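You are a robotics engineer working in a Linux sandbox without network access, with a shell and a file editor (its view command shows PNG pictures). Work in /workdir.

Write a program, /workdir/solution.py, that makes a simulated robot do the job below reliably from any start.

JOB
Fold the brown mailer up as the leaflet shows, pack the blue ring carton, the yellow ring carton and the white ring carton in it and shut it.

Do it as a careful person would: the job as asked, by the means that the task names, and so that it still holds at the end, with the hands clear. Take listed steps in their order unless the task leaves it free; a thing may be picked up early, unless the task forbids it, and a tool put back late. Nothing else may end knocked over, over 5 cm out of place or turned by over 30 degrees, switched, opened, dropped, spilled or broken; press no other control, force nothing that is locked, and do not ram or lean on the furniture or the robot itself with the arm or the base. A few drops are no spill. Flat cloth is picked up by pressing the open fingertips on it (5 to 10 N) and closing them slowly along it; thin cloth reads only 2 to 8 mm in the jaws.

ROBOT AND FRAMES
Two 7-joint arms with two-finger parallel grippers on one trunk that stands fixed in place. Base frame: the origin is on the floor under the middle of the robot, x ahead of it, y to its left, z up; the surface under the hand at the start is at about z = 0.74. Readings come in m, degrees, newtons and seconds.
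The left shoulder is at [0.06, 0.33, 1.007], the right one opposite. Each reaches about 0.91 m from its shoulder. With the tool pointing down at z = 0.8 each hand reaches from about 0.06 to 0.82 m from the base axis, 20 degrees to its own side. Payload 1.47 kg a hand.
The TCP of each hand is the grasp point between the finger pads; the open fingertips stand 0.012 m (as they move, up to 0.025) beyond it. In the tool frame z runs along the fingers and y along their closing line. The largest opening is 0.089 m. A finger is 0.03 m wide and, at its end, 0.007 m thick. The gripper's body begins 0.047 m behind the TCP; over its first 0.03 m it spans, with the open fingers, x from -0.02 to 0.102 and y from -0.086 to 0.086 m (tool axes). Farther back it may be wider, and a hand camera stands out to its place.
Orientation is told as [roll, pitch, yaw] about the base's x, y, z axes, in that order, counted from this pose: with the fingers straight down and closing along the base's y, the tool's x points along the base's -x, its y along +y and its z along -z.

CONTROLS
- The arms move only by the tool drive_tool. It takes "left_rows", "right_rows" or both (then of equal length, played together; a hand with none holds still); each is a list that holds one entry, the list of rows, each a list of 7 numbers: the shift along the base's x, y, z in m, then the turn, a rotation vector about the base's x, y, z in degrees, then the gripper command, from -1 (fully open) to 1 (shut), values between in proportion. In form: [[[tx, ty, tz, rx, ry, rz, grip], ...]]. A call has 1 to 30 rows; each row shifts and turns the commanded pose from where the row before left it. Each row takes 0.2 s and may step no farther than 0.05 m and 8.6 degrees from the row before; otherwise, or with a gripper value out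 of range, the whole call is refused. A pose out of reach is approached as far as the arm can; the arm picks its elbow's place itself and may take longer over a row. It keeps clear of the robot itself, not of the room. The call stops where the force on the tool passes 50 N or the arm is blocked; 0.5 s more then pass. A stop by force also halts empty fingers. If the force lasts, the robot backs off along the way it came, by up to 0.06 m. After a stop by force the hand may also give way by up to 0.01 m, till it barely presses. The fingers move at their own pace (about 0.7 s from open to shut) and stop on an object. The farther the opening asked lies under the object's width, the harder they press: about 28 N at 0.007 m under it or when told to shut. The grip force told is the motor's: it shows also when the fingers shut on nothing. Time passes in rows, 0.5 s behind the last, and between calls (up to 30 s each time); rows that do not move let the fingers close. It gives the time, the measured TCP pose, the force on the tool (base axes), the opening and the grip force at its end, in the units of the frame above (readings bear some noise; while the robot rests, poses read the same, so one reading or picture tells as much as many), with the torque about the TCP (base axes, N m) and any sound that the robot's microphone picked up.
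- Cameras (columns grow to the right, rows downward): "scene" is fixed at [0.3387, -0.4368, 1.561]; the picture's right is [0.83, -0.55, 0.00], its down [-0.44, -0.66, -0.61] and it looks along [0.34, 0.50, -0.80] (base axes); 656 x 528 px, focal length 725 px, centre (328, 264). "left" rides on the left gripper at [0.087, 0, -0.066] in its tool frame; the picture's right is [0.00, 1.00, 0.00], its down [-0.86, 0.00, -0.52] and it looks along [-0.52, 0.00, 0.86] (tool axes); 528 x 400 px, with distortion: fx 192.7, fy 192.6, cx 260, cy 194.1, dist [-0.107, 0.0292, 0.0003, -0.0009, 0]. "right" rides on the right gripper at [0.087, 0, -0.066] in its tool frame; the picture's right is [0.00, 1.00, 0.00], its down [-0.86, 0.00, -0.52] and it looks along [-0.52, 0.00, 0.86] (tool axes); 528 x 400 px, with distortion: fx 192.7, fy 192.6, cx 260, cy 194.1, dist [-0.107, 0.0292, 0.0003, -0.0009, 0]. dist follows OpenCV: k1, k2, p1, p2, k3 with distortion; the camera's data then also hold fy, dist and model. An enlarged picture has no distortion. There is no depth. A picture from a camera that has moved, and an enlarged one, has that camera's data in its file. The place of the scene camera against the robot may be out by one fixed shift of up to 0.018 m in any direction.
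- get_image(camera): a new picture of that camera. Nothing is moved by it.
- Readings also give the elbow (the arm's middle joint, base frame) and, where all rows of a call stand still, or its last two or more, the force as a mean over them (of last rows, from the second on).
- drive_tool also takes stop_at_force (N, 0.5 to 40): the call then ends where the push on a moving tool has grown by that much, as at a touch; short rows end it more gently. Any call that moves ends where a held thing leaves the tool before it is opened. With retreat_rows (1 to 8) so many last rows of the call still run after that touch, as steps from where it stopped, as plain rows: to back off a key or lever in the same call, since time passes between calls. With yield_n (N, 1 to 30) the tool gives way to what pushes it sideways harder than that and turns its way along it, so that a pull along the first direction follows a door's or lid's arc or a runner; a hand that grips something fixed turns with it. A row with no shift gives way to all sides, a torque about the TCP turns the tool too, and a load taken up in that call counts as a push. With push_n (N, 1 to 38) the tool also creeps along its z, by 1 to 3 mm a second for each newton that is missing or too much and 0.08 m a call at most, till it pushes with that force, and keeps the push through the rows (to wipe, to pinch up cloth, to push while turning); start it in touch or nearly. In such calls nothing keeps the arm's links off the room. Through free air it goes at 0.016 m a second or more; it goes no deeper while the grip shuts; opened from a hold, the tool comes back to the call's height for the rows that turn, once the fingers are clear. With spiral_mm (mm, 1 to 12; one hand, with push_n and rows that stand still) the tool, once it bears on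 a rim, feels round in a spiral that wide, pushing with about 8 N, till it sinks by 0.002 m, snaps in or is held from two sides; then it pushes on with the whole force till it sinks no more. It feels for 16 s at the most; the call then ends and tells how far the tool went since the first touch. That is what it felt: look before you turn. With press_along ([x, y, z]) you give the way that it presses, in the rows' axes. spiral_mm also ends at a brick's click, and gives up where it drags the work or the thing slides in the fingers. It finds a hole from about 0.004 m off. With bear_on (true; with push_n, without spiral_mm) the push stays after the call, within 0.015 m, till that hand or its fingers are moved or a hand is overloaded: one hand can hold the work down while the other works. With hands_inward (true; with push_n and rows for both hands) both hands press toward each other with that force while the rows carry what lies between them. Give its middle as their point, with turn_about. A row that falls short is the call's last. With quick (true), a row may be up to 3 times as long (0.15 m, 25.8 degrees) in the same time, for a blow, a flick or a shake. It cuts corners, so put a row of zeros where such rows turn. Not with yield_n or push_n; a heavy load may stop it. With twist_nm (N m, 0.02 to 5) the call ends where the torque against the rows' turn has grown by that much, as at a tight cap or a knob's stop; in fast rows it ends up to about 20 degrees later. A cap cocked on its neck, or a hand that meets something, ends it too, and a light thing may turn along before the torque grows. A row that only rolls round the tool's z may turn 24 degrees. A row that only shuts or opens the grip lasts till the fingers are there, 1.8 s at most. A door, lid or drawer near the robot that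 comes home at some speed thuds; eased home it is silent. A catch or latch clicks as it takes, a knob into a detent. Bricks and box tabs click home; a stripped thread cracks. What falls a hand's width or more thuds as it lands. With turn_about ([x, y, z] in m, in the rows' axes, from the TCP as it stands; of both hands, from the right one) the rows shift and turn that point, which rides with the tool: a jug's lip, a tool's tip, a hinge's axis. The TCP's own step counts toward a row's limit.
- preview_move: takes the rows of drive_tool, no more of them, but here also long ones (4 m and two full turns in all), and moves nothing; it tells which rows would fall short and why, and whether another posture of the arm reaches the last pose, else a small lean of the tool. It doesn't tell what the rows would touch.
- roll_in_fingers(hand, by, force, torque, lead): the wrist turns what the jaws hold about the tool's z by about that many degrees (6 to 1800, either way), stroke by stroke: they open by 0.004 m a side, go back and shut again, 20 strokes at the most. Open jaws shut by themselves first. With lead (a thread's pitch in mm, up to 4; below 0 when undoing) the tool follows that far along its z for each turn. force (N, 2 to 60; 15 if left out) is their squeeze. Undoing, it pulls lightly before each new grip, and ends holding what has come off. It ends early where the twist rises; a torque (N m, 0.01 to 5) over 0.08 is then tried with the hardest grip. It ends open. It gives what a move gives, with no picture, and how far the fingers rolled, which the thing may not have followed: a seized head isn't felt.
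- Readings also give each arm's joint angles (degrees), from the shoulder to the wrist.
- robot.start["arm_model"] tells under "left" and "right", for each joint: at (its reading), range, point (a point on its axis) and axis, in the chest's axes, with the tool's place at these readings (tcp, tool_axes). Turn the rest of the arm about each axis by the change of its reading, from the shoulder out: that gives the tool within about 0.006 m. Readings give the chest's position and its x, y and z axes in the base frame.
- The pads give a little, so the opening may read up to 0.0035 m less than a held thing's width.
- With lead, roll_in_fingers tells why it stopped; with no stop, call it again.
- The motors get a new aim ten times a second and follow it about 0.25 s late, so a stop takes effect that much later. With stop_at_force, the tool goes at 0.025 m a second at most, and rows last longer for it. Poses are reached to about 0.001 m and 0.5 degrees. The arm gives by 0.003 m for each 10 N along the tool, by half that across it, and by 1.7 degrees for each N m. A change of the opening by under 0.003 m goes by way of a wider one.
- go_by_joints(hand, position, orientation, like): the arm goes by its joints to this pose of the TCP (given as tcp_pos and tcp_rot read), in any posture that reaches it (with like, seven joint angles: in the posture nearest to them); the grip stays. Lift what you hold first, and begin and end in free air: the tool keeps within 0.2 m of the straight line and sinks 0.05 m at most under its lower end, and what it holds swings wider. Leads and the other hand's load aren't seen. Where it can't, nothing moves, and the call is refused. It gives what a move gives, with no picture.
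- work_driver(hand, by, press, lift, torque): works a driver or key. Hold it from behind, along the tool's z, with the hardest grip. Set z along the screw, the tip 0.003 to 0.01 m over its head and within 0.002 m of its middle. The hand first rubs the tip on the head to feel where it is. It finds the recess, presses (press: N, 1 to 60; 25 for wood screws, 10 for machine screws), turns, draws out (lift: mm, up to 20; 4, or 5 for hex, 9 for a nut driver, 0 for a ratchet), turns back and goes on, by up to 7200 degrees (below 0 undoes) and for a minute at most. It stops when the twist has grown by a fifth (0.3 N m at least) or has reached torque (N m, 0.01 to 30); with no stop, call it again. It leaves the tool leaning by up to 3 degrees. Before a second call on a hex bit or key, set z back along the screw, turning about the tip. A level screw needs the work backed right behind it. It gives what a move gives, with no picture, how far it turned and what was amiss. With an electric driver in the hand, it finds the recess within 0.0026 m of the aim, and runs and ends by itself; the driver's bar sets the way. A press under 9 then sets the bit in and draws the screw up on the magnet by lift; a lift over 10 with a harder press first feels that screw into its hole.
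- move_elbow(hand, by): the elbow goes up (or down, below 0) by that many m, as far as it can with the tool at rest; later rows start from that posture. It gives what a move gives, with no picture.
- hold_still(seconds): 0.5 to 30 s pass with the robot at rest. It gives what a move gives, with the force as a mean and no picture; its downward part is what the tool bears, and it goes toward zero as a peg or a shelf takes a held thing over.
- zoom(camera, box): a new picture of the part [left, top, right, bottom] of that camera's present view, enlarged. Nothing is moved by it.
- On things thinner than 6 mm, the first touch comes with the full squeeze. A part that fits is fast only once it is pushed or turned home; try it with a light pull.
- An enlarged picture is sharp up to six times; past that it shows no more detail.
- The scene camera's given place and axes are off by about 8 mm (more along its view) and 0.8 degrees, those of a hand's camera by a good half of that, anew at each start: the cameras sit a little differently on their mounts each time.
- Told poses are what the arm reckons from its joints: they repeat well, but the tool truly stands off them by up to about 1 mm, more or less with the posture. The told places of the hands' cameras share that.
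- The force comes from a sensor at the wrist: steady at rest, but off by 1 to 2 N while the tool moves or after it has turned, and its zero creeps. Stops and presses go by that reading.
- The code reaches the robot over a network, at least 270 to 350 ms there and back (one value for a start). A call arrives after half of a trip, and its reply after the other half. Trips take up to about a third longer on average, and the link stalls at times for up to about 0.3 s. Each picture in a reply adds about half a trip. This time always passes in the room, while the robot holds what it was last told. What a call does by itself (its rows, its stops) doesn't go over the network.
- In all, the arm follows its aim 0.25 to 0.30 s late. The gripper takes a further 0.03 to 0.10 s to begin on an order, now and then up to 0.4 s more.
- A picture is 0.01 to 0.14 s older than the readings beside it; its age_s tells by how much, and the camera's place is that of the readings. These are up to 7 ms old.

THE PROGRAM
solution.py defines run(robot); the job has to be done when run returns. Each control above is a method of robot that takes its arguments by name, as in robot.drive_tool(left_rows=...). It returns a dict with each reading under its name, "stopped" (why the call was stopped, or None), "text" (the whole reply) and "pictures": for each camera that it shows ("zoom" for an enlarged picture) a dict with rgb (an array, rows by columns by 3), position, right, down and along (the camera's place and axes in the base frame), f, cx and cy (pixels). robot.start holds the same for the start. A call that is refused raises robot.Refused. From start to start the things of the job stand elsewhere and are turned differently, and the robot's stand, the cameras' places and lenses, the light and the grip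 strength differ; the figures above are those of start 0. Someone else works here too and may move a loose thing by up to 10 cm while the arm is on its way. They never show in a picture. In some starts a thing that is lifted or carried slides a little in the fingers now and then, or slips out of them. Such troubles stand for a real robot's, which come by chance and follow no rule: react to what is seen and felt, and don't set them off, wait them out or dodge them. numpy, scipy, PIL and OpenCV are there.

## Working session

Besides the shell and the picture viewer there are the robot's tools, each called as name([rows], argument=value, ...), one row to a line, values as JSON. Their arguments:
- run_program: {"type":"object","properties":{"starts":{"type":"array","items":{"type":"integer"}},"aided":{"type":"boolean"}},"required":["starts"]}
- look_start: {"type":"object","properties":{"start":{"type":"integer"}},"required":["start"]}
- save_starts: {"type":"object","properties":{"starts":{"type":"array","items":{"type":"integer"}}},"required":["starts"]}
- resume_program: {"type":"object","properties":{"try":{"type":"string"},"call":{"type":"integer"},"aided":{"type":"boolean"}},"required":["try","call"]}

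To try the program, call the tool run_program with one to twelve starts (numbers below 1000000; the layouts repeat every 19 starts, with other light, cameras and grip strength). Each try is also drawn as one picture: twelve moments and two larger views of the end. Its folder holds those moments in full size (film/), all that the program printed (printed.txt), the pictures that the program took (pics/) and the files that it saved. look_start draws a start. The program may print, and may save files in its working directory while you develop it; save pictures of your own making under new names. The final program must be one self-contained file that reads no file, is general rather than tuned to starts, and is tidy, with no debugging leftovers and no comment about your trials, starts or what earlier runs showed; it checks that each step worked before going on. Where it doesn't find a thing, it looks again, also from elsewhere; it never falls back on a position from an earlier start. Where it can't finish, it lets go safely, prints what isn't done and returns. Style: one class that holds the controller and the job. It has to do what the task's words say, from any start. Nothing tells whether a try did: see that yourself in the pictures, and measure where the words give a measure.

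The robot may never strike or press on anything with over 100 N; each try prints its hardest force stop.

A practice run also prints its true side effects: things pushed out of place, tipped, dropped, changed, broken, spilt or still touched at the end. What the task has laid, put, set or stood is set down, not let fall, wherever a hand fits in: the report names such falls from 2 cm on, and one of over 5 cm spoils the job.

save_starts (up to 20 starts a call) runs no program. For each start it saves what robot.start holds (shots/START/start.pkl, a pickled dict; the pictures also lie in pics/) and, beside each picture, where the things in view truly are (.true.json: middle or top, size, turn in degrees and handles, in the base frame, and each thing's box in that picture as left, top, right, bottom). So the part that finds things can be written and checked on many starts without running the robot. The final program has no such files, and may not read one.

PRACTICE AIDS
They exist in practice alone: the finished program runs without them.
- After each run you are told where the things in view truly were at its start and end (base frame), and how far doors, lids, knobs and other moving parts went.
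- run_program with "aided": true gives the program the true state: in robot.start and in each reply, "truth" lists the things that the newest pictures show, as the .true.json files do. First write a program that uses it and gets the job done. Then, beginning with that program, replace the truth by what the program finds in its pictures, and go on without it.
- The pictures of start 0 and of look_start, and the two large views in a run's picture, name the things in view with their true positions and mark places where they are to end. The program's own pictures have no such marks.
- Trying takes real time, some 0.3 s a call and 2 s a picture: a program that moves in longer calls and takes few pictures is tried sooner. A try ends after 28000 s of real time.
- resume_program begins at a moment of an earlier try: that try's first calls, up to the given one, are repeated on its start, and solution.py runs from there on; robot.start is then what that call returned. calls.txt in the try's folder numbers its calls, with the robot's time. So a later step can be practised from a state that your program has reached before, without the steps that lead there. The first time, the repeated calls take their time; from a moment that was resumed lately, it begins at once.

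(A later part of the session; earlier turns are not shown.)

run_program(starts=[76,77,78,79,80,81,82,83,84,85,86,87], aided=true)

```text
start 76: the program ran to its end; ended at 997 s after 467 calls; force stops 0; side effects: none; picture: runs/042_start76/film.png
truly, at the start (base frame, m): brown mailer middle [0.505, -0.01, 0.741], turned -65.0 degrees; blue ring carton middle [0.482, 0.283, 0.754], turned 174.0 degrees; brown mailer inside top [0.509, -0.008, 0.743], turned -65.0 degrees; yellow ring carton middle [0.588, 0.339, 0.754], turned 168.0 degrees; white ring carton middle [0.727, -0.226, 0.754], turned -135.0 degrees; brown mailer left inner wall middle [0.427, 0.158, 0.741], turned to 0.0 degrees (shut 90.0, open 0.0); brown mailer left wall top middle [0.44, 0.13, 0.741], turned to 0.0 degrees (shut 90.0, open 0.0); brown mailer left back ear middle [0.532, 0.132, 0.741], turned to 0.0 degrees (shut 90.0, open 0.0); brown mailer left outer wall middle [0.453, 0.102, 0.741], turned to -0.0 degrees (shut 90.0, open 0.0); brown mailer right front ear middle [0.479, -0.152, 0.741], turned to -0.0 degrees (shut 90.0, open 0.0); brown mailer front wall middle [0.429, -0.045, 0.741], turned to 0.0 degrees (shut 90.0, open 0.0); brown mailer left lid wing middle [0.615, 0.157, 0.741], turned to 0.0 degrees (shut 90.0, open 0.0); brown mailer left front ear middle [0.38, 0.062, 0.741], turned to -0.0 degrees (shut 90.0, open 0.0); brown mailer right outer wall middle [0.558, -0.122, 0.741], turned to -0.0 degrees (shut 90.0, open 0.0); brown mailer right wall top middle [0.571, -0.15, 0.741], turned to 0.0 degrees (shut 90.0, open 0.0); brown mailer right inner wall middle [0.583, -0.177, 0.741], turned to 0.0 degrees (shut 90.0, open 0.0)
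truly, at the end (base frame, m): brown mailer right wall top middle [0.454, -0.098, 0.797], turned to 88.6 degrees (shut 90.0, open 0.0); brown mailer left wall top middle [0.464, 0.087, 0.797], turned to 88.1 degrees (shut 90.0, open 0.0); brown mailer right outer wall middle [0.453, -0.102, 0.769], turned to 89.5 degrees (shut 90.0, open 0.0); brown mailer right lid wing middle [0.454, -0.091, 0.774], turned to 88.9 degrees (shut 90.0, open 0.0); brown mailer right inner wall middle [0.454, -0.095, 0.77], turned to 90.6 degrees (shut 90.0, open 0.0); brown mailer left outer wall middle [0.464, 0.09, 0.769], turned to 89.5 degrees (shut 90.0, open 0.0); brown mailer left lid wing middle [0.463, 0.079, 0.774], turned to 88.9 degrees (shut 90.0, open 0.0); brown mailer left inner wall middle [0.463, 0.083, 0.77], turned to 91.1 degrees (shut 90.0, open 0.0); brown mailer lid middle [0.459, -0.006, 0.794], turned to 90.8 degrees (shut 90.0, open 0.0); brown mailer tuck flap middle [0.404, -0.003, 0.768], turned to 88.8 degrees (shut 90.0, open 0.0); brown mailer front wall middle [0.401, -0.003, 0.769], turned to 89.0 degrees (shut 90.0, open 0.0); brown mailer back wall middle [0.515, -0.009, 0.769], turned to 91.4 degrees (shut 90.0, open 0.0); steel flask middle [0.615, 0.505, 0.807], turned -90.0 degrees
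truly, parts that move: brown mailer left inner wall turns from 90 (shut) to 0 (open) degrees: 0 at the start, -0.1 to 107.7 on the way, 91.1 at the end; brown mailer left wall top turns from 90 (shut) to 0 (open) degrees: 0 at the start, -0.4 to 92 on the way, 88.1 at the end; brown mailer left back ear turns from 90 (shut) to 0 (open) degrees: 0 at the start, -10.1 to 158.7 on the way, 89.5 at the end; brown mailer left outer wall turns from 90 (shut) to 0 (open) degrees: -0 at the start, -0 to 90.5 on the way, 89.5 at the end; brown mailer right front ear turns from 90 (shut) to 0 (open) degrees: -0 at the start, -1.2 to 164.1 on the way, 89.5 at the end; brown mailer front wall turns from 90 (shut) to 0 (open) degrees: 0 at the start, -3 to 134.8 on the way, 89 at the end; brown mailer left lid wing turns from 90 (shut) to 0 (open) degrees: 0 at the start, 0 to 168.4 on the way, 88.9 at the end; brown mailer left front ear turns from 90 (shut) to 0 (open) degrees: -0 at the start, -1.2 to 165.4 on the way, 89.5 at the end
Could not raise and roll the left side wall: the front wall sprang back
The mailer is packed and shut.

start 77: the program ran to its end; ended at 909 s after 419 calls; force stops 0; side effects: none; picture: runs/042_start77/film.png
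truly, at the start (base frame, m): brown mailer middle [0.365, 0.043, 0.741], turned -102.0 degrees; blue ring carton middle [0.539, 0.316, 0.754], turned 100.0 degrees; brown mailer inside top [0.369, 0.042, 0.743], turned -102.0 degrees; yellow ring carton middle [0.363, 0.286, 0.754], turned -63.0 degrees; white ring carton middle [0.405, -0.338, 0.754], turned -94.0 degrees; brown mailer right back ear middle [0.424, -0.089, 0.741], turned to 0.0 degrees (shut 90.0, open 0.0); brown mailer right lid wing middle [0.51, -0.094, 0.741], turned to 0.0 degrees (shut 90.0, open 0.0); brown mailer back wall middle [0.449, 0.026, 0.741], turned to -0.0 degrees (shut 90.0, open 0.0); brown mailer lid middle [0.53, 0.009, 0.741], turned to -0.0 degrees (shut 90.0, open 0.0); brown mailer right outer wall middle [0.34, -0.078, 0.741], turned to -0.0 degrees (shut 90.0, open 0.0); brown mailer right wall top middle [0.334, -0.109, 0.741], turned to 0.0 degrees (shut 90.0, open 0.0); brown mailer right inner wall middle [0.328, -0.138, 0.741], turned to 0.0 degrees (shut 90.0, open 0.0); brown mailer tuck flap middle [0.608, -0.007, 0.741], turned to -0.0 degrees (shut 90.0, open 0.0); brown mailer right front ear middle [0.26, -0.056, 0.741], turned to -0.0 degrees (shut 90.0, open 0.0); brown mailer left lid wing middle [0.553, 0.111, 0.741], turned to 0.0 degrees (shut 90.0, open 0.0); brown mailer left back ear middle [0.471, 0.141, 0.741], turned to 0.0 degrees (shut 90.0, open 0.0)
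truly, at the end (base frame, m): brown mailer right wall top middle [0.47, -0.095, 0.797], turned to 89.4 degrees (shut 90.0, open 0.0); brown mailer left wall top middle [0.475, 0.091, 0.797], turned to 88.6 degrees (shut 90.0, open 0.0); brown mailer right outer wall middle [0.47, -0.098, 0.769], turned to 89.5 degrees (shut 90.0, open 0.0); brown mailer right lid wing middle [0.47, -0.087, 0.774], turned to 88.9 degrees (shut 90.0, open 0.0); brown mailer right inner wall middle [0.47, -0.091, 0.77], turned to 89.9 degrees (shut 90.0, open 0.0); brown mailer left outer wall middle [0.475, 0.094, 0.769], turned to 89.5 degrees (shut 90.0, open 0.0); brown mailer left lid wing middle [0.474, 0.083, 0.774], turned to 88.9 degrees (shut 90.0, open 0.0); brown mailer left inner wall middle [0.475, 0.087, 0.77], turned to 90.7 degrees (shut 90.0, open 0.0); brown mailer lid middle [0.473, -0.002, 0.794], turned to 91.0 degrees (shut 90.0, open 0.0); brown mailer front wall middle [0.414, 0.0, 0.769], turned to 89.0 degrees (shut 90.0, open 0.0); brown mailer tuck flap middle [0.417, -0.001, 0.768], turned to 88.6 degrees (shut 90.0, open 0.0); brown mailer back wall middle [0.529, -0.003, 0.769], turned to 91.4 degrees (shut 90.0, open 0.0); steel flask middle [0.465, 0.455, 0.807], turned -90.0 degrees; leaflet middle [0.798, -0.059, 0.873], turned -87.0 degrees
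truly, parts that move: brown mailer right back ear turns from 90 (shut) to 0 (open) degrees: 0 at the start, -32.9 to 157 on the way, 89.5 at the end; brown mailer right lid wing turns from 90 (shut) to 0 (open) degrees: 0 at the start, 0 to 172 on the way, 88.9 at the end; brown mailer back wall turns from 90 (shut) to 0 (open) degrees: -0 at the start, -0.2 to 148.7 on the way, 91.4 at the end; brown mailer lid turns from 90 (shut) to 0 (open) degrees: -0 at the start, -40.2 to 91 on the way, 91 at the end; brown mailer right outer wall turns from 90 (shut) to 0 (open) degrees: -0 at the start, -0 to 90.4 on the way, 89.5 at the end; brown mailer right wall top turns from 90 (shut) to 0 (open) degrees: 0 at the start, 0 to 92.2 on the way, 89.4 at the end; brown mailer right inner wall turns from 90 (shut) to 0 (open) degrees: 0 at the start, 0 to 103.1 on the way, 89.9 at the end; brown mailer tuck flap turns from 90 (shut) to 0 (open) degrees: -0 at the start, -0 to 104.1 on the way, 88.6 at the end
The mailer is packed and shut.

start 78: the program ran to its end; ended at 840 s after 383 calls; force stops 0; side effects: none; picture: runs/042_start78/film.png
truly, at the start (base frame, m): brown mailer middle [0.593, -0.113, 0.741], turned -127.0 degrees; blue ring carton middle [0.501, 0.346, 0.754], turned 47.0 degrees; brown mailer inside top [0.597, -0.115, 0.743], turned -127.0 degrees; yellow ring carton middle [0.633, 0.158, 0.754], turned 147.0 degrees; white ring carton middle [0.475, -0.361, 0.754], turned -4.0 degrees; brown mailer right inner wall middle [0.483, -0.261, 0.741], turned to 0.0 degrees (shut 90.0, open 0.0); brown mailer right wall top middle [0.501, -0.237, 0.741], turned to 0.0 degrees (shut 90.0, open 0.0); brown mailer right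 back ear middle [0.59, -0.257, 0.741], turned to 0.0 degrees (shut 90.0, open 0.0); brown mailer right outer wall middle [0.52, -0.212, 0.741], turned to -0.0 degrees (shut 90.0, open 0.0); brown mailer right lid wing middle [0.667, -0.298, 0.741], turned to 0.0 degrees (shut 90.0, open 0.0); brown mailer right front ear middle [0.456, -0.157, 0.741], turned to -0.0 degrees (shut 90.0, open 0.0); brown mailer back wall middle [0.662, -0.164, 0.741], turned to -0.0 degrees (shut 90.0, open 0.0); brown mailer left front ear middle [0.596, 0.032, 0.741], turned to -0.0 degrees (shut 90.0, open 0.0); brown mailer lid middle [0.728, -0.213, 0.741], turned to -0.0 degrees (shut 90.0, open 0.0); brown mailer front wall middle [0.525, -0.062, 0.741], turned to 0.0 degrees (shut 90.0, open 0.0); brown mailer tuck flap middle [0.792, -0.261, 0.741], turned to -0.0 degrees (shut 90.0, open 0.0)
truly, at the end (base frame, m): brown mailer right wall top middle [0.492, -0.099, 0.797], turned to 88.5 degrees (shut 90.0, open 0.0); brown mailer left wall top middle [0.495, 0.086, 0.797], turned to 88.1 degrees (shut 90.0, open 0.0); brown mailer right outer wall middle [0.492, -0.103, 0.769], turned to 89.5 degrees (shut 90.0, open 0.0); brown mailer right lid wing middle [0.492, -0.091, 0.774], turned to 88.9 degrees (shut 90.0, open 0.0); brown mailer right inner wall middle [0.493, -0.095, 0.77], turned to 90.7 degrees (shut 90.0, open 0.0); brown mailer left outer wall middle [0.495, 0.09, 0.769], turned to 89.5 degrees (shut 90.0, open 0.0); brown mailer left lid wing middle [0.495, 0.078, 0.774], turned to 89.4 degrees (shut 90.0, open 0.0); brown mailer left inner wall middle [0.495, 0.082, 0.77], turned to 91.1 degrees (shut 90.0, open 0.0); brown mailer lid middle [0.494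, -0.006, 0.794], turned to 91.0 degrees (shut 90.0, open 0.0); brown mailer front wall middle [0.436, -0.006, 0.769], turned to 88.9 degrees (shut 90.0, open 0.0); brown mailer tuck flap middle [0.439, -0.006, 0.768], turned to 88.6 degrees (shut 90.0, open 0.0); brown mailer back wall middle [0.551, -0.007, 0.769], turned to 91.4 degrees (shut 90.0, open 0.0); steel flask middle [0.615, 0.455, 0.807], turned -90.0 degrees
truly, parts that move: brown mailer right inner wall turns from 90 (shut) to 0 (open) degrees: 0 at the start, 0 to 107.5 on the way, 90.7 at the end; brown mailer right wall top turns from 90 (shut) to 0 (open) degrees: 0 at the start, 0 to 92.3 on the way, 88.5 at the end; brown mailer right back ear turns from 90 (shut) to 0 (open) degrees: 0 at the start, -27.5 to 156.6 on the way, 89.5 at the end; brown mailer right outer wall turns from 90 (shut) to 0 (open) degrees: -0 at the start, -0 to 90.5 on the way, 89.5 at the end; brown mailer right lid wing turns from 90 (shut) to 0 (open) degrees: 0 at the start, -0.1 to 170.3 on the way, 88.9 at the end; brown mailer right front ear turns from 90 (shut) to 0 (open) degrees: -0 at the start, -1.4 to 162.8 on the way, 89.5 at the end; brown mailer back wall turns from 90 (shut) to 0 (open) degrees: -0 at the start, -0.4 to 146.9 on the way, 91.4 at the end; brown mailer left front ear turns from 90 (shut) to 0 (open) degrees: -0 at the start, -1.4 to 168.6 on the way, 89.5 at the end
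The mailer is packed and shut.

start 79: the program ran to its end; ended at 925 s after 412 calls; force stops 0; side effects: none; picture: runs/042_start79/film.png
truly, at the start (base frame, m): brown mailer middle [0.552, 0.073, 0.741], turned -110.0 degrees; blue ring carton middle [0.597, 0.442, 0.754], turned -86.0 degrees; brown mailer inside top [0.555, 0.072, 0.743], turned -110.0 degrees; yellow ring carton middle [0.537, 0.354, 0.754], turned -85.0 degrees; white ring carton middle [0.59, -0.293, 0.754], turned 19.0 degrees; brown mailer right inner wall middle [0.488, -0.1, 0.741], turned to 0.0 degrees (shut 90.0, open 0.0); brown mailer right wall top middle [0.498, -0.072, 0.741], turned to 0.0 degrees (shut 90.0, open 0.0); brown mailer right outer wall middle [0.509, -0.043, 0.741], turned to -0.0 degrees (shut 90.0, open 0.0); brown mailer right front ear middle [0.432, -0.008, 0.741], turned to -0.0 degrees (shut 90.0, open 0.0); brown mailer right back ear middle [0.589, -0.066, 0.741], turned to 0.0 degrees (shut 90.0, open 0.0); brown mailer front wall middle [0.472, 0.103, 0.741], turned to 0.0 degrees (shut 90.0, open 0.0); brown mailer back wall middle [0.631, 0.044, 0.741], turned to -0.0 degrees (shut 90.0, open 0.0); brown mailer left front ear middle [0.514, 0.213, 0.741], turned to -0.0 degrees (shut 90.0, open 0.0); brown mailer right lid wing middle [0.675, -0.084, 0.741], turned to 0.0 degrees (shut 90.0, open 0.0); brown mailer left inner wall middle [0.615, 0.246, 0.741], turned to 0.0 degrees (shut 90.0, open 0.0); brown mailer left wall top middle [0.605, 0.218, 0.741], turned to 0.0 degrees (shut 90.0, open 0.0)
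truly, at the end (base frame, m): brown mailer right wall top middle [0.505, -0.095, 0.797], turned to 88.1 degrees (shut 90.0, open 0.0); brown mailer left wall top middle [0.509, 0.09, 0.797], turned to 87.9 degrees (shut 90.0, open 0.0); brown mailer right outer wall middle [0.504, -0.099, 0.769], turned to 89.5 degrees (shut 90.0, open 0.0); brown mailer right lid wing middle [0.505, -0.087, 0.774], turned to 88.9 degrees (shut 90.0, open 0.0); brown mailer right inner wall middle [0.505, -0.091, 0.77], turned to 91.2 degrees (shut 90.0, open 0.0); brown mailer left outer wall middle [0.509, 0.094, 0.769], turned to 89.5 degrees (shut 90.0, open 0.0); brown mailer left lid wing middle [0.508, 0.082, 0.774], turned to 89.6 degrees (shut 90.0, open 0.0); brown mailer left inner wall middle [0.509, 0.086, 0.77], turned to 91.4 degrees (shut 90.0, open 0.0); brown mailer lid middle [0.507, -0.003, 0.794], turned to 91.0 degrees (shut 90.0, open 0.0); brown mailer front wall middle [0.449, -0.001, 0.769], turned to 89.0 degrees (shut 90.0, open 0.0); brown mailer tuck flap middle [0.452, -0.001, 0.768], turned to 88.6 degrees (shut 90.0, open 0.0); brown mailer back wall middle [0.563, -0.004, 0.769], turned to 91.4 degrees (shut 90.0, open 0.0); steel flask middle [0.665, 0.555, 0.807], turned -90.0 degrees
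truly, parts that move: brown mailer right inner wall turns from 90 (shut) to 0 (open) degrees: 0 at the start, 0 to 107.1 on the way, 91.2 at the end; brown mailer right wall top turns from 90 (shut) to 0 (open) degrees: 0 at the start, 0 to 90.5 on the way, 88.1 at the end; brown mailer right outer wall turns from 90 (shut) to 0 (open) degrees: -0 at the start, -0 to 90.5 on the way, 89.5 at the end; brown mailer right front ear turns from 90 (shut) to 0 (open) degrees: -0 at the start, -1.3 to 161.9 on the way, 89.5 at the end; brown mailer right back ear turns from 90 (shut) to 0 (open) degrees: 0 at the start, -23.2 to 156.7 on the way, 89.5 at the end; brown mailer front wall turns from 90 (shut) to 0 (open) degrees: 0 at the start, -3.1 to 134.8 on the way, 89 at the end; brown mailer back wall turns from 90 (shut) to 0 (open) degrees: -0 at the start, -0.2 to 145.4 on the way, 91.4 at the end; brown mailer left front ear turns from 90 (shut) to 0 (open) degrees: -0 at the start, -1.3 to 165.4 on the way, 89.5 at the end
The mailer is packed and shut.

start 80: the program ran to its end; ended at 881 s after 390 calls; force stops 0; side effects: none; picture: runs/042_start80/film.png
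truly, at the start (base frame, m): brown mailer middle [0.602, -0.201, 0.741], turned 16.0 degrees; blue ring carton middle [0.499, 0.282, 0.754], turned 166.0 degrees; brown mailer inside top [0.601, -0.197, 0.743], turned 16.0 degrees; yellow ring carton middle [0.707, 0.187, 0.754], turned 62.0 degrees; white ring carton middle [0.514, -0.432, 0.754], turned 150.0 degrees; brown mailer tuck flap middle [0.532, 0.037, 0.741], turned to -0.0 degrees (shut 90.0, open 0.0); brown mailer left lid wing middle [0.454, -0.068, 0.741], turned to 0.0 degrees (shut 90.0, open 0.0); brown mailer lid middle [0.554, -0.039, 0.741], turned to -0.0 degrees (shut 90.0, open 0.0); brown mailer left inner wall middle [0.425, -0.253, 0.741], turned to 0.0 degrees (shut 90.0, open 0.0); brown mailer left wall top middle [0.454, -0.245, 0.741], turned to 0.0 degrees (shut 90.0, open 0.0); brown mailer left outer wall middle [0.483, -0.236, 0.741], turned to -0.0 degrees (shut 90.0, open 0.0); brown mailer left back ear middle [0.465, -0.154, 0.741], turned to 0.0 degrees (shut 90.0, open 0.0); brown mailer left front ear middle [0.513, -0.315, 0.741], turned to -0.0 degrees (shut 90.0, open 0.0); brown mailer right lid wing middle [0.654, -0.009, 0.741], turned to 0.0 degrees (shut 90.0, open 0.0); brown mailer back wall middle [0.578, -0.119, 0.741], turned to -0.0 degrees (shut 90.0, open 0.0); steel flask middle [0.615, 0.405, 0.807], turned -90.0 degrees
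truly, at the end (base frame, m): brown mailer left wall top middle [0.485, 0.102, 0.797], turned to 88.4 degrees (shut 90.0, open 0.0); brown mailer right wall top middle [0.497, -0.083, 0.797], turned to 88.4 degrees (shut 90.0, open 0.0); brown mailer left outer wall middle [0.485, 0.105, 0.769], turned to 89.5 degrees (shut 90.0, open 0.0); brown mailer right outer wall middle [0.497, -0.087, 0.769], turned to 89.5 degrees (shut 90.0, open 0.0); brown mailer left lid wing middle [0.485, 0.094, 0.774], turned to 89.3 degrees (shut 90.0, open 0.0); brown mailer left inner wall middle [0.485, 0.098, 0.77], turned to 90.8 degrees (shut 90.0, open 0.0); brown mailer right lid wing middle [0.497, -0.075, 0.774], turned to 89.6 degrees (shut 90.0, open 0.0); brown mailer right inner wall middle [0.497, -0.079, 0.77], turned to 90.9 degrees (shut 90.0, open 0.0); brown mailer lid middle [0.491, 0.009, 0.794], turned to 91.0 degrees (shut 90.0, open 0.0); brown mailer front wall middle [0.433, 0.005, 0.769], turned to 88.7 degrees (shut 90.0, open 0.0); brown mailer tuck flap middle [0.436, 0.006, 0.768], turned to 88.6 degrees (shut 90.0, open 0.0); brown mailer back wall middle [0.548, 0.013, 0.769], turned to 91.4 degrees (shut 90.0, open 0.0); steel flask middle [0.615, 0.405, 0.807], turned -90.0 degrees; sprue base middle [0.615, 0.59, 0.793], turned -90.0 degrees
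truly, parts that move: brown mailer tuck flap turns from 90 (shut) to 0 (open) degrees: -0 at the start, -0.4 to 103.4 on the way, 88.6 at the end; brown mailer left lid wing turns from 90 (shut) to 0 (open) degrees: 0 at the start, 0 to 172 on the way, 89.3 at the end; brown mailer lid turns from 90 (shut) to 0 (open) degrees: -0 at the start, -35.9 to 91 on the way, 91 at the end; brown mailer left inner wall turns from 90 (shut) to 0 (open) degrees: 0 at the start, 0 to 110.2 on the way, 90.8 at the end; brown mailer left wall top turns from 90 (shut) to 0 (open) degrees: 0 at the start, 0 to 92.4 on the way, 88.4 at the end; brown mailer left outer wall turns from 90 (shut) to 0 (open) degrees: -0 at the start, -0 to 90.4 on the way, 89.5 at the end; brown mailer left back ear turns from 90 (shut) to 0 (open) degrees: 0 at the start, -9.8 to 156.2 on the way, 89.5 at the end; brown mailer left front ear turns from 90 (shut) to 0 (open) degrees: -0 at the start, -0 to 163.1 on the way, 89.5 at the end
The mailer is packed and shut.

start 81: the program ran to its end; ended at 933 s after 444 calls; force stops 0; side effects: none; picture: runs/042_start81/film.png
truly, at the start (base frame, m): brown mailer middle [0.55, 0.038, 0.741], turned -90.0 degrees; blue ring carton middle [0.608, 0.414, 0.754], turned -159.0 degrees; brown mailer inside top [0.554, 0.038, 0.743], turned -90.0 degrees; yellow ring carton middle [0.652, 0.272, 0.754], turned 158.0 degrees; white ring carton middle [0.548, -0.255, 0.754], turned -45.0 degrees; brown mailer right front ear middle [0.465, -0.079, 0.741], turned to -0.0 degrees (shut 90.0, open 0.0); brown mailer right wall top middle [0.549, -0.116, 0.741], turned to 0.0 degrees (shut 90.0, open 0.0); brown mailer right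 inner wall middle [0.549, -0.147, 0.741], turned to 0.0 degrees (shut 90.0, open 0.0); brown mailer right outer wall middle [0.549, -0.085, 0.741], turned to -0.0 degrees (shut 90.0, open 0.0); brown mailer front wall middle [0.465, 0.039, 0.741], turned to 0.0 degrees (shut 90.0, open 0.0); brown mailer left inner wall middle [0.551, 0.223, 0.741], turned to 0.0 degrees (shut 90.0, open 0.0); brown mailer right back ear middle [0.633, -0.08, 0.741], turned to 0.0 degrees (shut 90.0, open 0.0); brown mailer left front ear middle [0.467, 0.156, 0.741], turned to -0.0 degrees (shut 90.0, open 0.0); brown mailer left wall top middle [0.551, 0.192, 0.741], turned to 0.0 degrees (shut 90.0, open 0.0); brown mailer left outer wall middle [0.551, 0.162, 0.741], turned to -0.0 degrees (shut 90.0, open 0.0); brown mailer back wall middle [0.635, 0.038, 0.741], turned to -0.0 degrees (shut 90.0, open 0.0)
truly, at the end (base frame, m): brown mailer right wall top middle [0.457, -0.092, 0.797], turned to 89.1 degrees (shut 90.0, open 0.0); brown mailer left wall top middle [0.461, 0.093, 0.797], turned to 88.4 degrees (shut 90.0, open 0.0); brown mailer right outer wall middle [0.457, -0.096, 0.769], turned to 89.5 degrees (shut 90.0, open 0.0); brown mailer right lid wing middle [0.457, -0.085, 0.774], turned to 88.9 degrees (shut 90.0, open 0.0); brown mailer right inner wall middle [0.457, -0.089, 0.77], turned to 90.2 degrees (shut 90.0, open 0.0); brown mailer left outer wall middle [0.461, 0.096, 0.769], turned to 89.5 degrees (shut 90.0, open 0.0); brown mailer left lid wing middle [0.46, 0.085, 0.774], turned to 88.9 degrees (shut 90.0, open 0.0); brown mailer left inner wall middle [0.461, 0.089, 0.77], turned to 90.9 degrees (shut 90.0, open 0.0); brown mailer lid middle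 [0.459, 0.0, 0.794], turned to 91.0 degrees (shut 90.0, open 0.0); brown mailer front wall middle [0.401, 0.001, 0.769], turned to 89.0 degrees (shut 90.0, open 0.0); brown mailer tuck flap middle [0.404, 0.001, 0.768], turned to 88.6 degrees (shut 90.0, open 0.0); brown mailer back wall middle [0.516, -0.001, 0.769], turned to 91.4 degrees (shut 90.0, open 0.0); steel flask middle [0.615, 0.555, 0.807], turned -90.0 degrees
truly, parts that move: brown mailer right front ear turns from 90 (shut) to 0 (open) degrees: -0 at the start, -0 to 163.1 on the way, 89.5 at the end; brown mailer right wall top turns from 90 (shut) to 0 (open) degrees: 0 at the start, 0 to 95.8 on the way, 89.1 at the end; brown mailer right inner wall turns from 90 (shut) to 0 (open) degrees: 0 at the start, 0 to 110 on the way, 90.2 at the end; brown mailer right outer wall turns from 90 (shut) to 0 (open) degrees: -0 at the start, -0 to 90.4 on the way, 89.5 at the end; brown mailer front wall turns from 90 (shut) to 0 (open) degrees: 0 at the start, -2.7 to 133.5 on the way, 89 at the end; brown mailer left inner wall turns from 90 (shut) to 0 (open) degrees: 0 at the start, 0 to 108.7 on the way, 90.9 at the end; brown mailer right back ear turns from 90 (shut) to 0 (open) degrees: 0 at the start, -21.6 to 154.4 on the way, 89.5 at the end; brown mailer left front ear turns from 90 (shut) to 0 (open) degrees: -0 at the start, -0 to 164.4 on the way, 89.5 at the end
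Could not clear the yellow carton out of the way: the fingers don't hold the carton by its sides
The mailer is packed and shut.

start 82: the program ran to its end; ended at 1058 s after 475 calls; force stops 0; side effects: none; picture: runs/042_start82/film.png
truly, at the start (base frame, m): brown mailer middle [0.59, 0.048, 0.741], turned 55.0 degrees; blue ring carton middle [0.7, 0.361, 0.754], turned -113.0 degrees; brown mailer inside top [0.586, 0.05, 0.743], turned 55.0 degrees; yellow ring carton middle [0.53, 0.318, 0.754], turned 27.0 degrees; white ring carton middle [0.583, -0.233, 0.754], turned -174.0 degrees; brown mailer left inner wall middle [0.485, -0.104, 0.741], turned to 0.0 degrees (shut 90.0, open 0.0); brown mailer left wall top middle [0.502, -0.079, 0.741], turned to 0.0 degrees (shut 90.0, open 0.0); brown mailer left outer wall middle [0.52, -0.054, 0.741], turned to -0.0 degrees (shut 90.0, open 0.0); brown mailer left back ear middle [0.454, -0.002, 0.741], turned to 0.0 degrees (shut 90.0, open 0.0); brown mailer left front ear middle [0.592, -0.097, 0.741], turned to -0.0 degrees (shut 90.0, open 0.0); brown mailer left lid wing middle [0.391, 0.058, 0.741], turned to 0.0 degrees (shut 90.0, open 0.0); brown mailer tuck flap middle [0.385, 0.189, 0.741], turned to -0.0 degrees (shut 90.0, open 0.0); brown mailer back wall middle [0.52, 0.096, 0.741], turned to -0.0 degrees (shut 90.0, open 0.0); brown mailer right lid wing middle [0.509, 0.23, 0.741], turned to 0.0 degrees (shut 90.0, open 0.0); brown mailer lid middle [0.451, 0.143, 0.741], turned to -0.0 degrees (shut 90.0, open 0.0); brown mailer front wall middle [0.659, 0.0, 0.741], turned to 0.0 degrees (shut 90.0, open 0.0)
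truly, at the end (base frame, m): brown mailer right wall top middle [0.499, -0.092, 0.797], turned to 87.5 degrees (shut 90.0, open 0.0); brown mailer left wall top middle [0.516, 0.093, 0.797], turned to 89.0 degrees (shut 90.0, open 0.0); brown mailer right outer wall middle [0.499, -0.095, 0.769], turned to 89.5 degrees (shut 90.0, open 0.0); brown mailer right lid wing middle [0.5, -0.084, 0.774], turned to 89.2 degrees (shut 90.0, open 0.0); brown mailer right inner wall middle [0.5, -0.088, 0.77], turned to 91.7 degrees (shut 90.0, open 0.0); brown mailer left outer wall middle [0.516, 0.096, 0.769], turned to 89.5 degrees (shut 90.0, open 0.0); brown mailer left lid wing middle [0.515, 0.085, 0.774], turned to 88.9 degrees (shut 90.0, open 0.0); brown mailer left inner wall middle [0.516, 0.089, 0.77], turned to 90.2 degrees (shut 90.0, open 0.0); brown mailer lid middle [0.508, 0.0, 0.794], turned to 91.0 degrees (shut 90.0, open 0.0); brown mailer front wall middle [0.45, 0.006, 0.769], turned to 89.0 degrees (shut 90.0, open 0.0); brown mailer tuck flap middle [0.453, 0.005, 0.768], turned to 88.6 degrees (shut 90.0, open 0.0); brown mailer back wall middle [0.564, -0.005, 0.769], turned to 91.4 degrees (shut 90.0, open 0.0); steel flask middle [0.665, 0.505, 0.807], turned -90.0 degrees
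truly, parts that move: brown mailer left inner wall turns from 90 (shut) to 0 (open) degrees: 0 at the start, 0 to 107.2 on the way, 90.2 at the end; brown mailer left wall top turns from 90 (shut) to 0 (open) degrees: 0 at the start, 0 to 92.1 on the way, 89 at the end; brown mailer left outer wall turns from 90 (shut) to 0 (open) degrees: -0 at the start, -0 to 90.4 on the way, 89.5 at the end; brown mailer left back ear turns from 90 (shut) to 0 (open) degrees: 0 at the start, -8 to 157 on the way, 89.5 at the end; brown mailer left front ear turns from 90 (shut) to 0 (open) degrees: -0 at the start, -3.2 to 162.4 on the way, 89.5 at the end; brown mailer left lid wing turns from 90 (shut) to 0 (open) degrees: 0 at the start, 0 to 168.1 on the way, 88.9 at the end; brown mailer tuck flap turns from 90 (shut) to 0 (open) degrees: -0 at the start, -1.5 to 105.6 on the way, 88.6 at the end; brown mailer back wall turns from 90 (shut) to 0 (open) degrees: -0 at the start, -0.3 to 144.5 on the way, 91.4 at the end
The mailer is packed and shut.

start 83: the program ran to its end; ended at 913 s after 417 calls; force stops 0; side effects: none; picture: runs/042_start83/film.png
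truly, at the start (base frame, m): brown mailer middle [0.566, 0.217, 0.741], turned -121.0 degrees; blue ring carton middle [0.553, 0.499, 0.754], turned -3.0 degrees; brown mailer inside top [0.569, 0.215, 0.743], turned -121.0 degrees; yellow ring carton middle [0.759, 0.316, 0.754], turned 150.0 degrees; white ring carton middle [0.695, -0.135, 0.754], turned 137.0 degrees; brown mailer right inner wall middle [0.47, 0.059, 0.741], turned to 0.0 degrees (shut 90.0, open 0.0); brown mailer right wall top middle [0.486, 0.085, 0.741], turned to 0.0 degrees (shut 90.0, open 0.0); brown mailer left front ear middle [0.555, 0.361, 0.741], turned to -0.0 degrees (shut 90.0, open 0.0); brown mailer right outer wall middle [0.502, 0.112, 0.741], turned to -0.0 degrees (shut 90.0, open 0.0); brown mailer right back ear middle [0.576, 0.073, 0.741], turned to 0.0 degrees (shut 90.0, open 0.0); brown mailer right front ear middle [0.433, 0.16, 0.741], turned to -0.0 degrees (shut 90.0, open 0.0); brown mailer front wall middle [0.493, 0.261, 0.741], turned to 0.0 degrees (shut 90.0, open 0.0); brown mailer left outer wall middle [0.629, 0.323, 0.741], turned to -0.0 degrees (shut 90.0, open 0.0); brown mailer left wall top middle [0.645, 0.35, 0.741], turned to 0.0 degrees (shut 90.0, open 0.0); brown mailer left inner wall middle [0.661, 0.376, 0.741], turned to 0.0 degrees (shut 90.0, open 0.0); brown mailer right lid wing middle [0.657, 0.04, 0.741], turned to 0.0 degrees (shut 90.0, open 0.0)
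truly, at the end (base frame, m): brown mailer right wall top middle [0.503, -0.099, 0.797], turned to 88.8 degrees (shut 90.0, open 0.0); brown mailer left wall top middle [0.512, 0.086, 0.797], turned to 87.7 degrees (shut 90.0, open 0.0); brown mailer right outer wall middle [0.503, -0.103, 0.769], turned to 89.5 degrees (shut 90.0, open 0.0); brown mailer right lid wing middle [0.503, -0.091, 0.774], turned to 89.4 degrees (shut 90.0, open 0.0); brown mailer right inner wall middle [0.503, -0.095, 0.77], turned to 90.4 degrees (shut 90.0, open 0.0); brown mailer left outer wall middle [0.512, 0.089, 0.769], turned to 89.5 degrees (shut 90.0, open 0.0); brown mailer left lid wing middle [0.511, 0.078, 0.774], turned to 89.7 degrees (shut 90.0, open 0.0); brown mailer left inner wall middle [0.511, 0.082, 0.77], turned to 91.6 degrees (shut 90.0, open 0.0); brown mailer lid middle [0.507, -0.007, 0.794], turned to 91.0 degrees (shut 90.0, open 0.0); brown mailer front wall middle [0.449, -0.004, 0.769], turned to 89.0 degrees (shut 90.0, open 0.0); brown mailer tuck flap middle [0.452, -0.004, 0.768], turned to 88.5 degrees (shut 90.0, open 0.0); brown mailer back wall middle [0.564, -0.009, 0.769], turned to 91.4 degrees (shut 90.0, open 0.0)
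truly, parts that move: brown mailer right inner wall turns from 90 (shut) to 0 (open) degrees: 0 at the start, 0 to 102.6 on the way, 90.4 at the end; brown mailer right wall top turns from 90 (shut) to 0 (open) degrees: 0 at the start, 0 to 98.9 on the way, 88.8 at the end; brown mailer left front ear turns from 90 (shut) to 0 (open) degrees: -0 at the start, -5.2 to 164.6 on the way, 89.5 at the end; brown mailer right outer wall turns from 90 (shut) to 0 (open) degrees: -0 at the start, -0 to 90.4 on the way, 89.5 at the end; brown mailer right back ear turns from 90 (shut) to 0 (open) degrees: 0 at the start, -22.1 to 156.4 on the way, 89.5 at the end; brown mailer right front ear turns from 90 (shut) to 0 (open) degrees: -0 at the start, -5.1 to 162.9 on the way, 89.5 at the end; brown mailer front wall turns from 90 (shut) to 0 (open) degrees: 0 at the start, -2.8 to 137.6 on the way, 89 at the end; brown mailer left outer wall turns from 90 (shut) to 0 (open) degrees: -0 at the start, -0 to 90.5 on the way, 89.5 at the end
The mailer is packed and shut.

start 84: the program ran to its end; ended at 1086 s after 492 calls; force stops 0; side effects: none; picture: runs/042_start84/film.png
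truly, at the start (base frame, m): brown mailer middle [0.675, -0.036, 0.741], turned 52.0 degrees; blue ring carton middle [0.593, 0.309, 0.754], turned 45.0 degrees; brown mailer inside top [0.672, -0.033, 0.743], turned 52.0 degrees; yellow ring carton middle [0.771, 0.264, 0.754], turned 45.0 degrees; white ring carton middle [0.58, -0.287, 0.754], turned 145.0 degrees; brown mailer tuck flap middle [0.48, 0.118, 0.741], turned to -0.0 degrees (shut 90.0, open 0.0); brown mailer right lid wing middle [0.607, 0.152, 0.741], turned to 0.0 degrees (shut 90.0, open 0.0); brown mailer left back ear middle [0.536, -0.076, 0.741], turned to 0.0 degrees (shut 90.0, open 0.0); brown mailer left lid wing middle [0.477, -0.012, 0.741], turned to 0.0 degrees (shut 90.0, open 0.0); brown mailer left inner wall middle [0.56, -0.181, 0.741], turned to 0.0 degrees (shut 90.0, open 0.0); brown mailer lid middle [0.543, 0.069, 0.741], turned to -0.0 degrees (shut 90.0, open 0.0); brown mailer left wall top middle [0.579, -0.157, 0.741], turned to 0.0 degrees (shut 90.0, open 0.0); brown mailer left outer wall middle [0.598, -0.133, 0.741], turned to -0.0 degrees (shut 90.0, open 0.0); brown mailer back wall middle [0.608, 0.017, 0.741], turned to -0.0 degrees (shut 90.0, open 0.0); brown mailer right back ear middle [0.682, 0.108, 0.741], turned to 0.0 degrees (shut 90.0, open 0.0); brown mailer left front ear middle [0.667, -0.18, 0.741], turned to -0.0 degrees (shut 90.0, open 0.0)
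truly, at the end (base frame, m): brown mailer left wall top middle [0.577, 0.108, 0.797], turned to 88.4 degrees (shut 90.0, open 0.0); brown mailer right wall top middle [0.566, -0.078, 0.797], turned to 88.9 degrees (shut 90.0, open 0.0); brown mailer left front ear middle [0.544, 0.109, 0.769], turned to 89.5 degrees (shut 90.0, open 0.0); brown mailer left outer wall middle [0.577, 0.111, 0.769], turned to 89.5 degrees (shut 90.0, open 0.0); brown mailer right outer wall middle [0.566, -0.081, 0.769], turned to 89.5 degrees (shut 90.0, open 0.0); brown mailer left lid wing middle [0.576, 0.1, 0.774], turned to 89.4 degrees (shut 90.0, open 0.0); brown mailer right front ear middle [0.533, -0.076, 0.769], turned to 89.5 degrees (shut 90.0, open 0.0); brown mailer left inner wall middle [0.577, 0.104, 0.77], turned to 90.8 degrees (shut 90.0, open 0.0); brown mailer right lid wing middle [0.566, -0.07, 0.774], turned to 88.9 degrees (shut 90.0, open 0.0); brown mailer right inner wall middle [0.566, -0.074, 0.77], turned to 90.3 degrees (shut 90.0, open 0.0); brown mailer lid middle [0.572, 0.015, 0.794], turned to 91.0 degrees (shut 90.0, open 0.0); brown mailer front wall middle [0.513, 0.018, 0.769], turned to 87.6 degrees (shut 90.0, open 0.0); brown mailer tuck flap middle [0.517, 0.018, 0.768], turned to 88.5 degrees (shut 90.0, open 0.0); brown mailer back wall middle [0.628, 0.012, 0.769], turned to 91.4 degrees (shut 90.0, open 0.0); steel flask middle [0.715, 0.505, 0.807], turned -90.0 degrees
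truly, parts that move: brown mailer tuck flap turns from 90 (shut) to 0 (open) degrees: -0 at the start, -1.2 to 102.7 on the way, 88.5 at the end; brown mailer right lid wing turns from 90 (shut) to 0 (open) degrees: 0 at the start, 0 to 172 on the way, 88.9 at the end; brown mailer left back ear turns from 90 (shut) to 0 (open) degrees: 0 at the start, -22.2 to 155.5 on the way, 89.5 at the end; brown mailer left lid wing turns from 90 (shut) to 0 (open) degrees: 0 at the start, 0 to 172 on the way, 89.4 at the end; brown mailer left inner wall turns from 90 (shut) to 0 (open) degrees: 0 at the start, 0 to 107.6 on the way, 90.8 at the end; brown mailer lid turns from 90 (shut) to 0 (open) degrees: -0 at the start, -33.8 to 91 on the way, 91 at the end; brown mailer left wall top turns from 90 (shut) to 0 (open) degrees: 0 at the start, 0 to 92 on the way, 88.4 at the end; brown mailer left outer wall turns from 90 (shut) to 0 (open) degrees: -0 at the start, -0 to 90.4 on the way, 89.5 at the end
Could not raise the back wall: right hand out of reach, approached as far as the arm can
Could not raise the back wall: right hand out of reach, approached as far as the arm can
The mailer is packed and shut.

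start 85: the program ran to its end; ended at 922 s after 421 calls; force stops 0; side effects: none; picture: runs/042_start85/film.png
truly, at the start (base frame, m): brown mailer middle [0.613, -0.125, 0.741], turned 131.0 degrees; blue ring carton middle [0.454, 0.315, 0.754], turned -16.0 degrees; brown mailer inside top [0.61, -0.128, 0.743], turned 131.0 degrees; yellow ring carton middle [0.6, 0.251, 0.754], turned -44.0 degrees; white ring carton middle [0.595, -0.439, 0.754], turned 4.0 degrees; brown mailer left lid wing middle [0.553, -0.316, 0.741], turned to 0.0 degrees (shut 90.0, open 0.0); brown mailer lid middle [0.486, -0.236, 0.741], turned to -0.0 degrees (shut 90.0, open 0.0); brown mailer left back ear middle [0.627, -0.269, 0.741], turned to 0.0 degrees (shut 90.0, open 0.0); brown mailer back wall middle [0.549, -0.181, 0.741], turned to -0.0 degrees (shut 90.0, open 0.0); brown mailer tuck flap middle [0.426, -0.288, 0.741], turned to -0.0 degrees (shut 90.0, open 0.0); brown mailer left outer wall middle [0.694, -0.219, 0.741], turned to -0.0 degrees (shut 90.0, open 0.0); brown mailer left wall top middle [0.714, -0.242, 0.741], turned to 0.0 degrees (shut 90.0, open 0.0); brown mailer right lid wing middle [0.417, -0.157, 0.741], turned to 0.0 degrees (shut 90.0, open 0.0); brown mailer left inner wall middle [0.734, -0.265, 0.741], turned to 0.0 degrees (shut 90.0, open 0.0); brown mailer right back ear middle [0.473, -0.091, 0.741], turned to 0.0 degrees (shut 90.0, open 0.0); brown mailer right inner wall middle [0.493, 0.014, 0.741], turned to 0.0 degrees (shut 90.0, open 0.0)
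truly, at the end (base frame, m): brown mailer right wall top middle [0.488, -0.095, 0.797], turned to 88.1 degrees (shut 90.0, open 0.0); brown mailer left wall top middle [0.489, 0.09, 0.797], turned to 89.1 degrees (shut 90.0, open 0.0); brown mailer right outer wall middle [0.488, -0.099, 0.769], turned to 89.5 degrees (shut 90.0, open 0.0); brown mailer right lid wing middle [0.488, -0.087, 0.774], turned to 89.2 degrees (shut 90.0, open 0.0); brown mailer right inner wall middle [0.488, -0.092, 0.77], turned to 91.1 degrees (shut 90.0, open 0.0); brown mailer left outer wall middle [0.489, 0.093, 0.769], turned to 89.5 degrees (shut 90.0, open 0.0); brown mailer left lid wing middle [0.489, 0.082, 0.774], turned to 89.7 degrees (shut 90.0, open 0.0); brown mailer left inner wall middle [0.489, 0.086, 0.77], turned to 90.1 degrees (shut 90.0, open 0.0); brown mailer lid middle [0.489, -0.003, 0.794], turned to 91.0 degrees (shut 90.0, open 0.0); brown mailer front wall middle [0.43, -0.002, 0.769], turned to 89.0 degrees (shut 90.0, open 0.0); brown mailer tuck flap middle [0.433, -0.002, 0.768], turned to 88.6 degrees (shut 90.0, open 0.0); brown mailer back wall middle [0.545, -0.003, 0.769], turned to 91.4 degrees (shut 90.0, open 0.0); steel flask middle [0.615, 0.405, 0.807], turned -90.0 degrees
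truly, parts that move: brown mailer left lid wing turns from 90 (shut) to 0 (open) degrees: 0 at the start, 0 to 172 on the way, 89.7 at the end; brown mailer lid turns from 90 (shut) to 0 (open) degrees: -0 at the start, -36.8 to 91 on the way, 91 at the end; brown mailer left back ear turns from 90 (shut) to 0 (open) degrees: 0 at the start, -10.3 to 159.6 on the way, 89.5 at the end; brown mailer back wall turns from 90 (shut) to 0 (open) degrees: -0 at the start, -0.2 to 146.4 on the way, 91.4 at the end; brown mailer tuck flap turns from 90 (shut) to 0 (open) degrees: -0 at the start, -0 to 104.8 on the way, 88.6 at the end; brown mailer left outer wall turns from 90 (shut) to 0 (open) degrees: -0 at the start, -0 to 90.4 on the way, 89.5 at the end; brown mailer left wall top turns from 90 (shut) to 0 (open) degrees: 0 at the start, 0 to 91.4 on the way, 89.1 at the end; brown mailer right lid wing turns from 90 (shut) to 0 (open) degrees: 0 at the start, 0 to 172 on the way, 89.2 at the end
The mailer is packed and shut.

start 86: the program ran to its end; ended at 938 s after 434 calls; force stops 0; side effects: none; picture: runs/042_start86/film.png
truly, at the start (base frame, m): brown mailer middle [0.555, 0.104, 0.741], turned -87.0 degrees; blue ring carton middle [0.788, 0.429, 0.754], turned 7.0 degrees; brown mailer inside top [0.559, 0.104, 0.743], turned -87.0 degrees; yellow ring carton middle [0.699, 0.334, 0.754], turned 130.0 degrees; white ring carton middle [0.665, -0.198, 0.754], turned 48.0 degrees; brown mailer right front ear middle [0.477, -0.018, 0.741], turned to -0.0 degrees (shut 90.0, open 0.0); brown mailer right wall top middle [0.563, -0.05, 0.741], turned to 0.0 degrees (shut 90.0, open 0.0); brown mailer right outer wall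 middle [0.561, -0.019, 0.741], turned to -0.0 degrees (shut 90.0, open 0.0); brown mailer right inner wall middle [0.564, -0.08, 0.741], turned to 0.0 degrees (shut 90.0, open 0.0); brown mailer front wall middle [0.47, 0.1, 0.741], turned to 0.0 degrees (shut 90.0, open 0.0); brown mailer right back ear middle [0.644, -0.009, 0.741], turned to 0.0 degrees (shut 90.0, open 0.0); brown mailer back wall middle [0.64, 0.109, 0.741], turned to -0.0 degrees (shut 90.0, open 0.0); brown mailer left front ear middle [0.465, 0.217, 0.741], turned to -0.0 degrees (shut 90.0, open 0.0); brown mailer right lid wing middle [0.73, 0.009, 0.741], turned to 0.0 degrees (shut 90.0, open 0.0); brown mailer left outer wall middle [0.548, 0.228, 0.741], turned to -0.0 degrees (shut 90.0, open 0.0); brown mailer left inner wall middle [0.545, 0.289, 0.741], turned to 0.0 degrees (shut 90.0, open 0.0)
truly, at the end (base frame, m): brown mailer right wall top middle [0.505, -0.091, 0.797], turned to 87.9 degrees (shut 90.0, open 0.0); brown mailer left wall top middle [0.508, 0.094, 0.797], turned to 88.6 degrees (shut 90.0, open 0.0); brown mailer right outer wall middle [0.505, -0.095, 0.769], turned to 89.5 degrees (shut 90.0, open 0.0); brown mailer right lid wing middle [0.505, -0.084, 0.774], turned to 88.9 degrees (shut 90.0, open 0.0); brown mailer right inner wall middle [0.505, -0.088, 0.77], turned to 91.4 degrees (shut 90.0, open 0.0); brown mailer left outer wall middle [0.508, 0.097, 0.769], turned to 89.5 degrees (shut 90.0, open 0.0); brown mailer left lid wing middle [0.508, 0.086, 0.774], turned to 89.2 degrees (shut 90.0, open 0.0); brown mailer left inner wall middle [0.508, 0.09, 0.77], turned to 90.7 degrees (shut 90.0, open 0.0); brown mailer lid middle [0.507, 0.001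, 0.794], turned to 91.0 degrees (shut 90.0, open 0.0); brown mailer front wall middle [0.449, 0.002, 0.769], turned to 89.0 degrees (shut 90.0, open 0.0); brown mailer tuck flap middle [0.452, 0.002, 0.768], turned to 88.5 degrees (shut 90.0, open 0.0); brown mailer back wall middle [0.563, 0.0, 0.769], turned to 91.4 degrees (shut 90.0, open 0.0); steel flask middle [0.665, 0.555, 0.807], turned -90.0 degrees
truly, parts that move: brown mailer right front ear turns from 90 (shut) to 0 (open) degrees: -0 at the start, -3 to 165.7 on the way, 89.5 at the end; brown mailer right wall top turns from 90 (shut) to 0 (open) degrees: 0 at the start, 0 to 97.1 on the way, 87.9 at the end; brown mailer right outer wall turns from 90 (shut) to 0 (open) degrees: -0 at the start, -0 to 90.4 on the way, 89.5 at the end; brown mailer right inner wall turns from 90 (shut) to 0 (open) degrees: 0 at the start, 0 to 109.3 on the way, 91.4 at the end; brown mailer front wall turns from 90 (shut) to 0 (open) degrees: 0 at the start, -3.1 to 136.4 on the way, 89 at the end; brown mailer right back ear turns from 90 (shut) to 0 (open) degrees: 0 at the start, -22.1 to 154.7 on the way, 89.5 at the end; brown mailer back wall turns from 90 (shut) to 0 (open) degrees: -0 at the start, -0.3 to 145 on the way, 91.4 at the end; brown mailer left front ear turns from 90 (shut) to 0 (open) degrees: -0 at the start, -3.1 to 160.9 on the way, 89.5 at the end
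The mailer is packed and shut.

start 87: the program ran to its end; ended at 881 s after 404 calls; force stops 0; side effects: none; picture: runs/042_start87/film.png
truly, at the start (base frame, m): brown mailer middle [0.569, -0.108, 0.741], turned -40.0 degrees; blue ring carton middle [0.622, 0.238, 0.754], turned 20.0 degrees; brown mailer inside top [0.572, -0.105, 0.743], turned -40.0 degrees; yellow ring carton middle [0.756, 0.249, 0.754], turned 20.0 degrees; white ring carton middle [0.739, -0.365, 0.754], turned 35.0 degrees; brown mailer left inner wall middle [0.427, 0.01, 0.741], turned to 0.0 degrees (shut 90.0, open 0.0); brown mailer left back ear middle [0.532, 0.031, 0.741], turned to 0.0 degrees (shut 90.0, open 0.0); brown mailer left wall top middle [0.451, -0.01, 0.741], turned to 0.0 degrees (shut 90.0, open 0.0); brown mailer left outer wall middle [0.474, -0.029, 0.741], turned to -0.0 degrees (shut 90.0, open 0.0); brown mailer left lid wing middle [0.597, 0.089, 0.741], turned to 0.0 degrees (shut 90.0, open 0.0); brown mailer front wall middle [0.515, -0.174, 0.741], turned to 0.0 degrees (shut 90.0, open 0.0); brown mailer left front ear middle [0.425, -0.098, 0.741], turned to -0.0 degrees (shut 90.0, open 0.0); brown mailer back wall middle [0.624, -0.043, 0.741], turned to -0.0 degrees (shut 90.0, open 0.0); brown mailer lid middle [0.677, 0.021, 0.741], turned to -0.0 degrees (shut 90.0, open 0.0); brown mailer right front ear middle [0.607, -0.248, 0.741], turned to -0.0 degrees (shut 90.0, open 0.0); brown mailer tuck flap middle [0.728, 0.083, 0.741], turned to -0.0 degrees (shut 90.0, open 0.0)
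truly, at the end (base frame, m): brown mailer inside top [0.499, 0.001, 0.743], turned -86.0 degrees; brown mailer right wall top middle [0.502, -0.092, 0.797], turned to 89.2 degrees (shut 90.0, open 0.0); brown mailer left wall top middle [0.489, 0.093, 0.797], turned to 87.2 degrees (shut 90.0, open 0.0); brown mailer right outer wall middle [0.502, -0.095, 0.769], turned to 89.5 degrees (shut 90.0, open 0.0); brown mailer right lid wing middle [0.501, -0.084, 0.774], turned to 89.4 degrees (shut 90.0, open 0.0); brown mailer right inner wall middle [0.501, -0.088, 0.77], turned to 90.0 degrees (shut 90.0, open 0.0); brown mailer left outer wall middle [0.489, 0.097, 0.769], turned to 89.5 degrees (shut 90.0, open 0.0); brown mailer left lid wing middle [0.49, 0.085, 0.774], turned to 89.4 degrees (shut 90.0, open 0.0); brown mailer left inner wall middle [0.489, 0.09, 0.77], turned to 92.0 degrees (shut 90.0, open 0.0); brown mailer lid middle [0.496, 0.001, 0.794], turned to 91.0 degrees (shut 90.0, open 0.0); brown mailer front wall middle [0.437, -0.003, 0.769], turned to 88.5 degrees (shut 90.0, open 0.0); brown mailer tuck flap middle [0.441, -0.003, 0.768], turned to 88.6 degrees (shut 90.0, open 0.0); brown mailer back wall middle [0.552, 0.005, 0.769], turned to 91.4 degrees (shut 90.0, open 0.0); steel flask middle [0.615, 0.455, 0.807], turned -90.0 degrees
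truly, parts that move: brown mailer left inner wall turns from 90 (shut) to 0 (open) degrees: 0 at the start, 0 to 108.8 on the way, 92 at the end; brown mailer left back ear turns from 90 (shut) to 0 (open) degrees: 0 at the start, -11 to 156.9 on the way, 89.5 at the end; brown mailer left wall top turns from 90 (shut) to 0 (open) degrees: 0 at the start, 0 to 90.8 on the way, 87.2 at the end; brown mailer left outer wall turns from 90 (shut) to 0 (open) degrees: -0 at the start, -0 to 90.4 on the way, 89.5 at the end; brown mailer left lid wing turns from 90 (shut) to 0 (open) degrees: 0 at the start, 0 to 172 on the way, 89.4 at the end; brown mailer front wall turns from 90 (shut) to 0 (open) degrees: 0 at the start, -2.9 to 134.2 on the way, 88.5 at the end; brown mailer left front ear turns from 90 (shut) to 0 (open) degrees: -0 at the start, -0.1 to 155.7 on the way, 89.5 at the end; brown mailer back wall turns from 90 (shut) to 0 (open) degrees: -0 at the start, -0.2 to 147 on the way, 91.4 at the end
The mailer is packed and shut.
```

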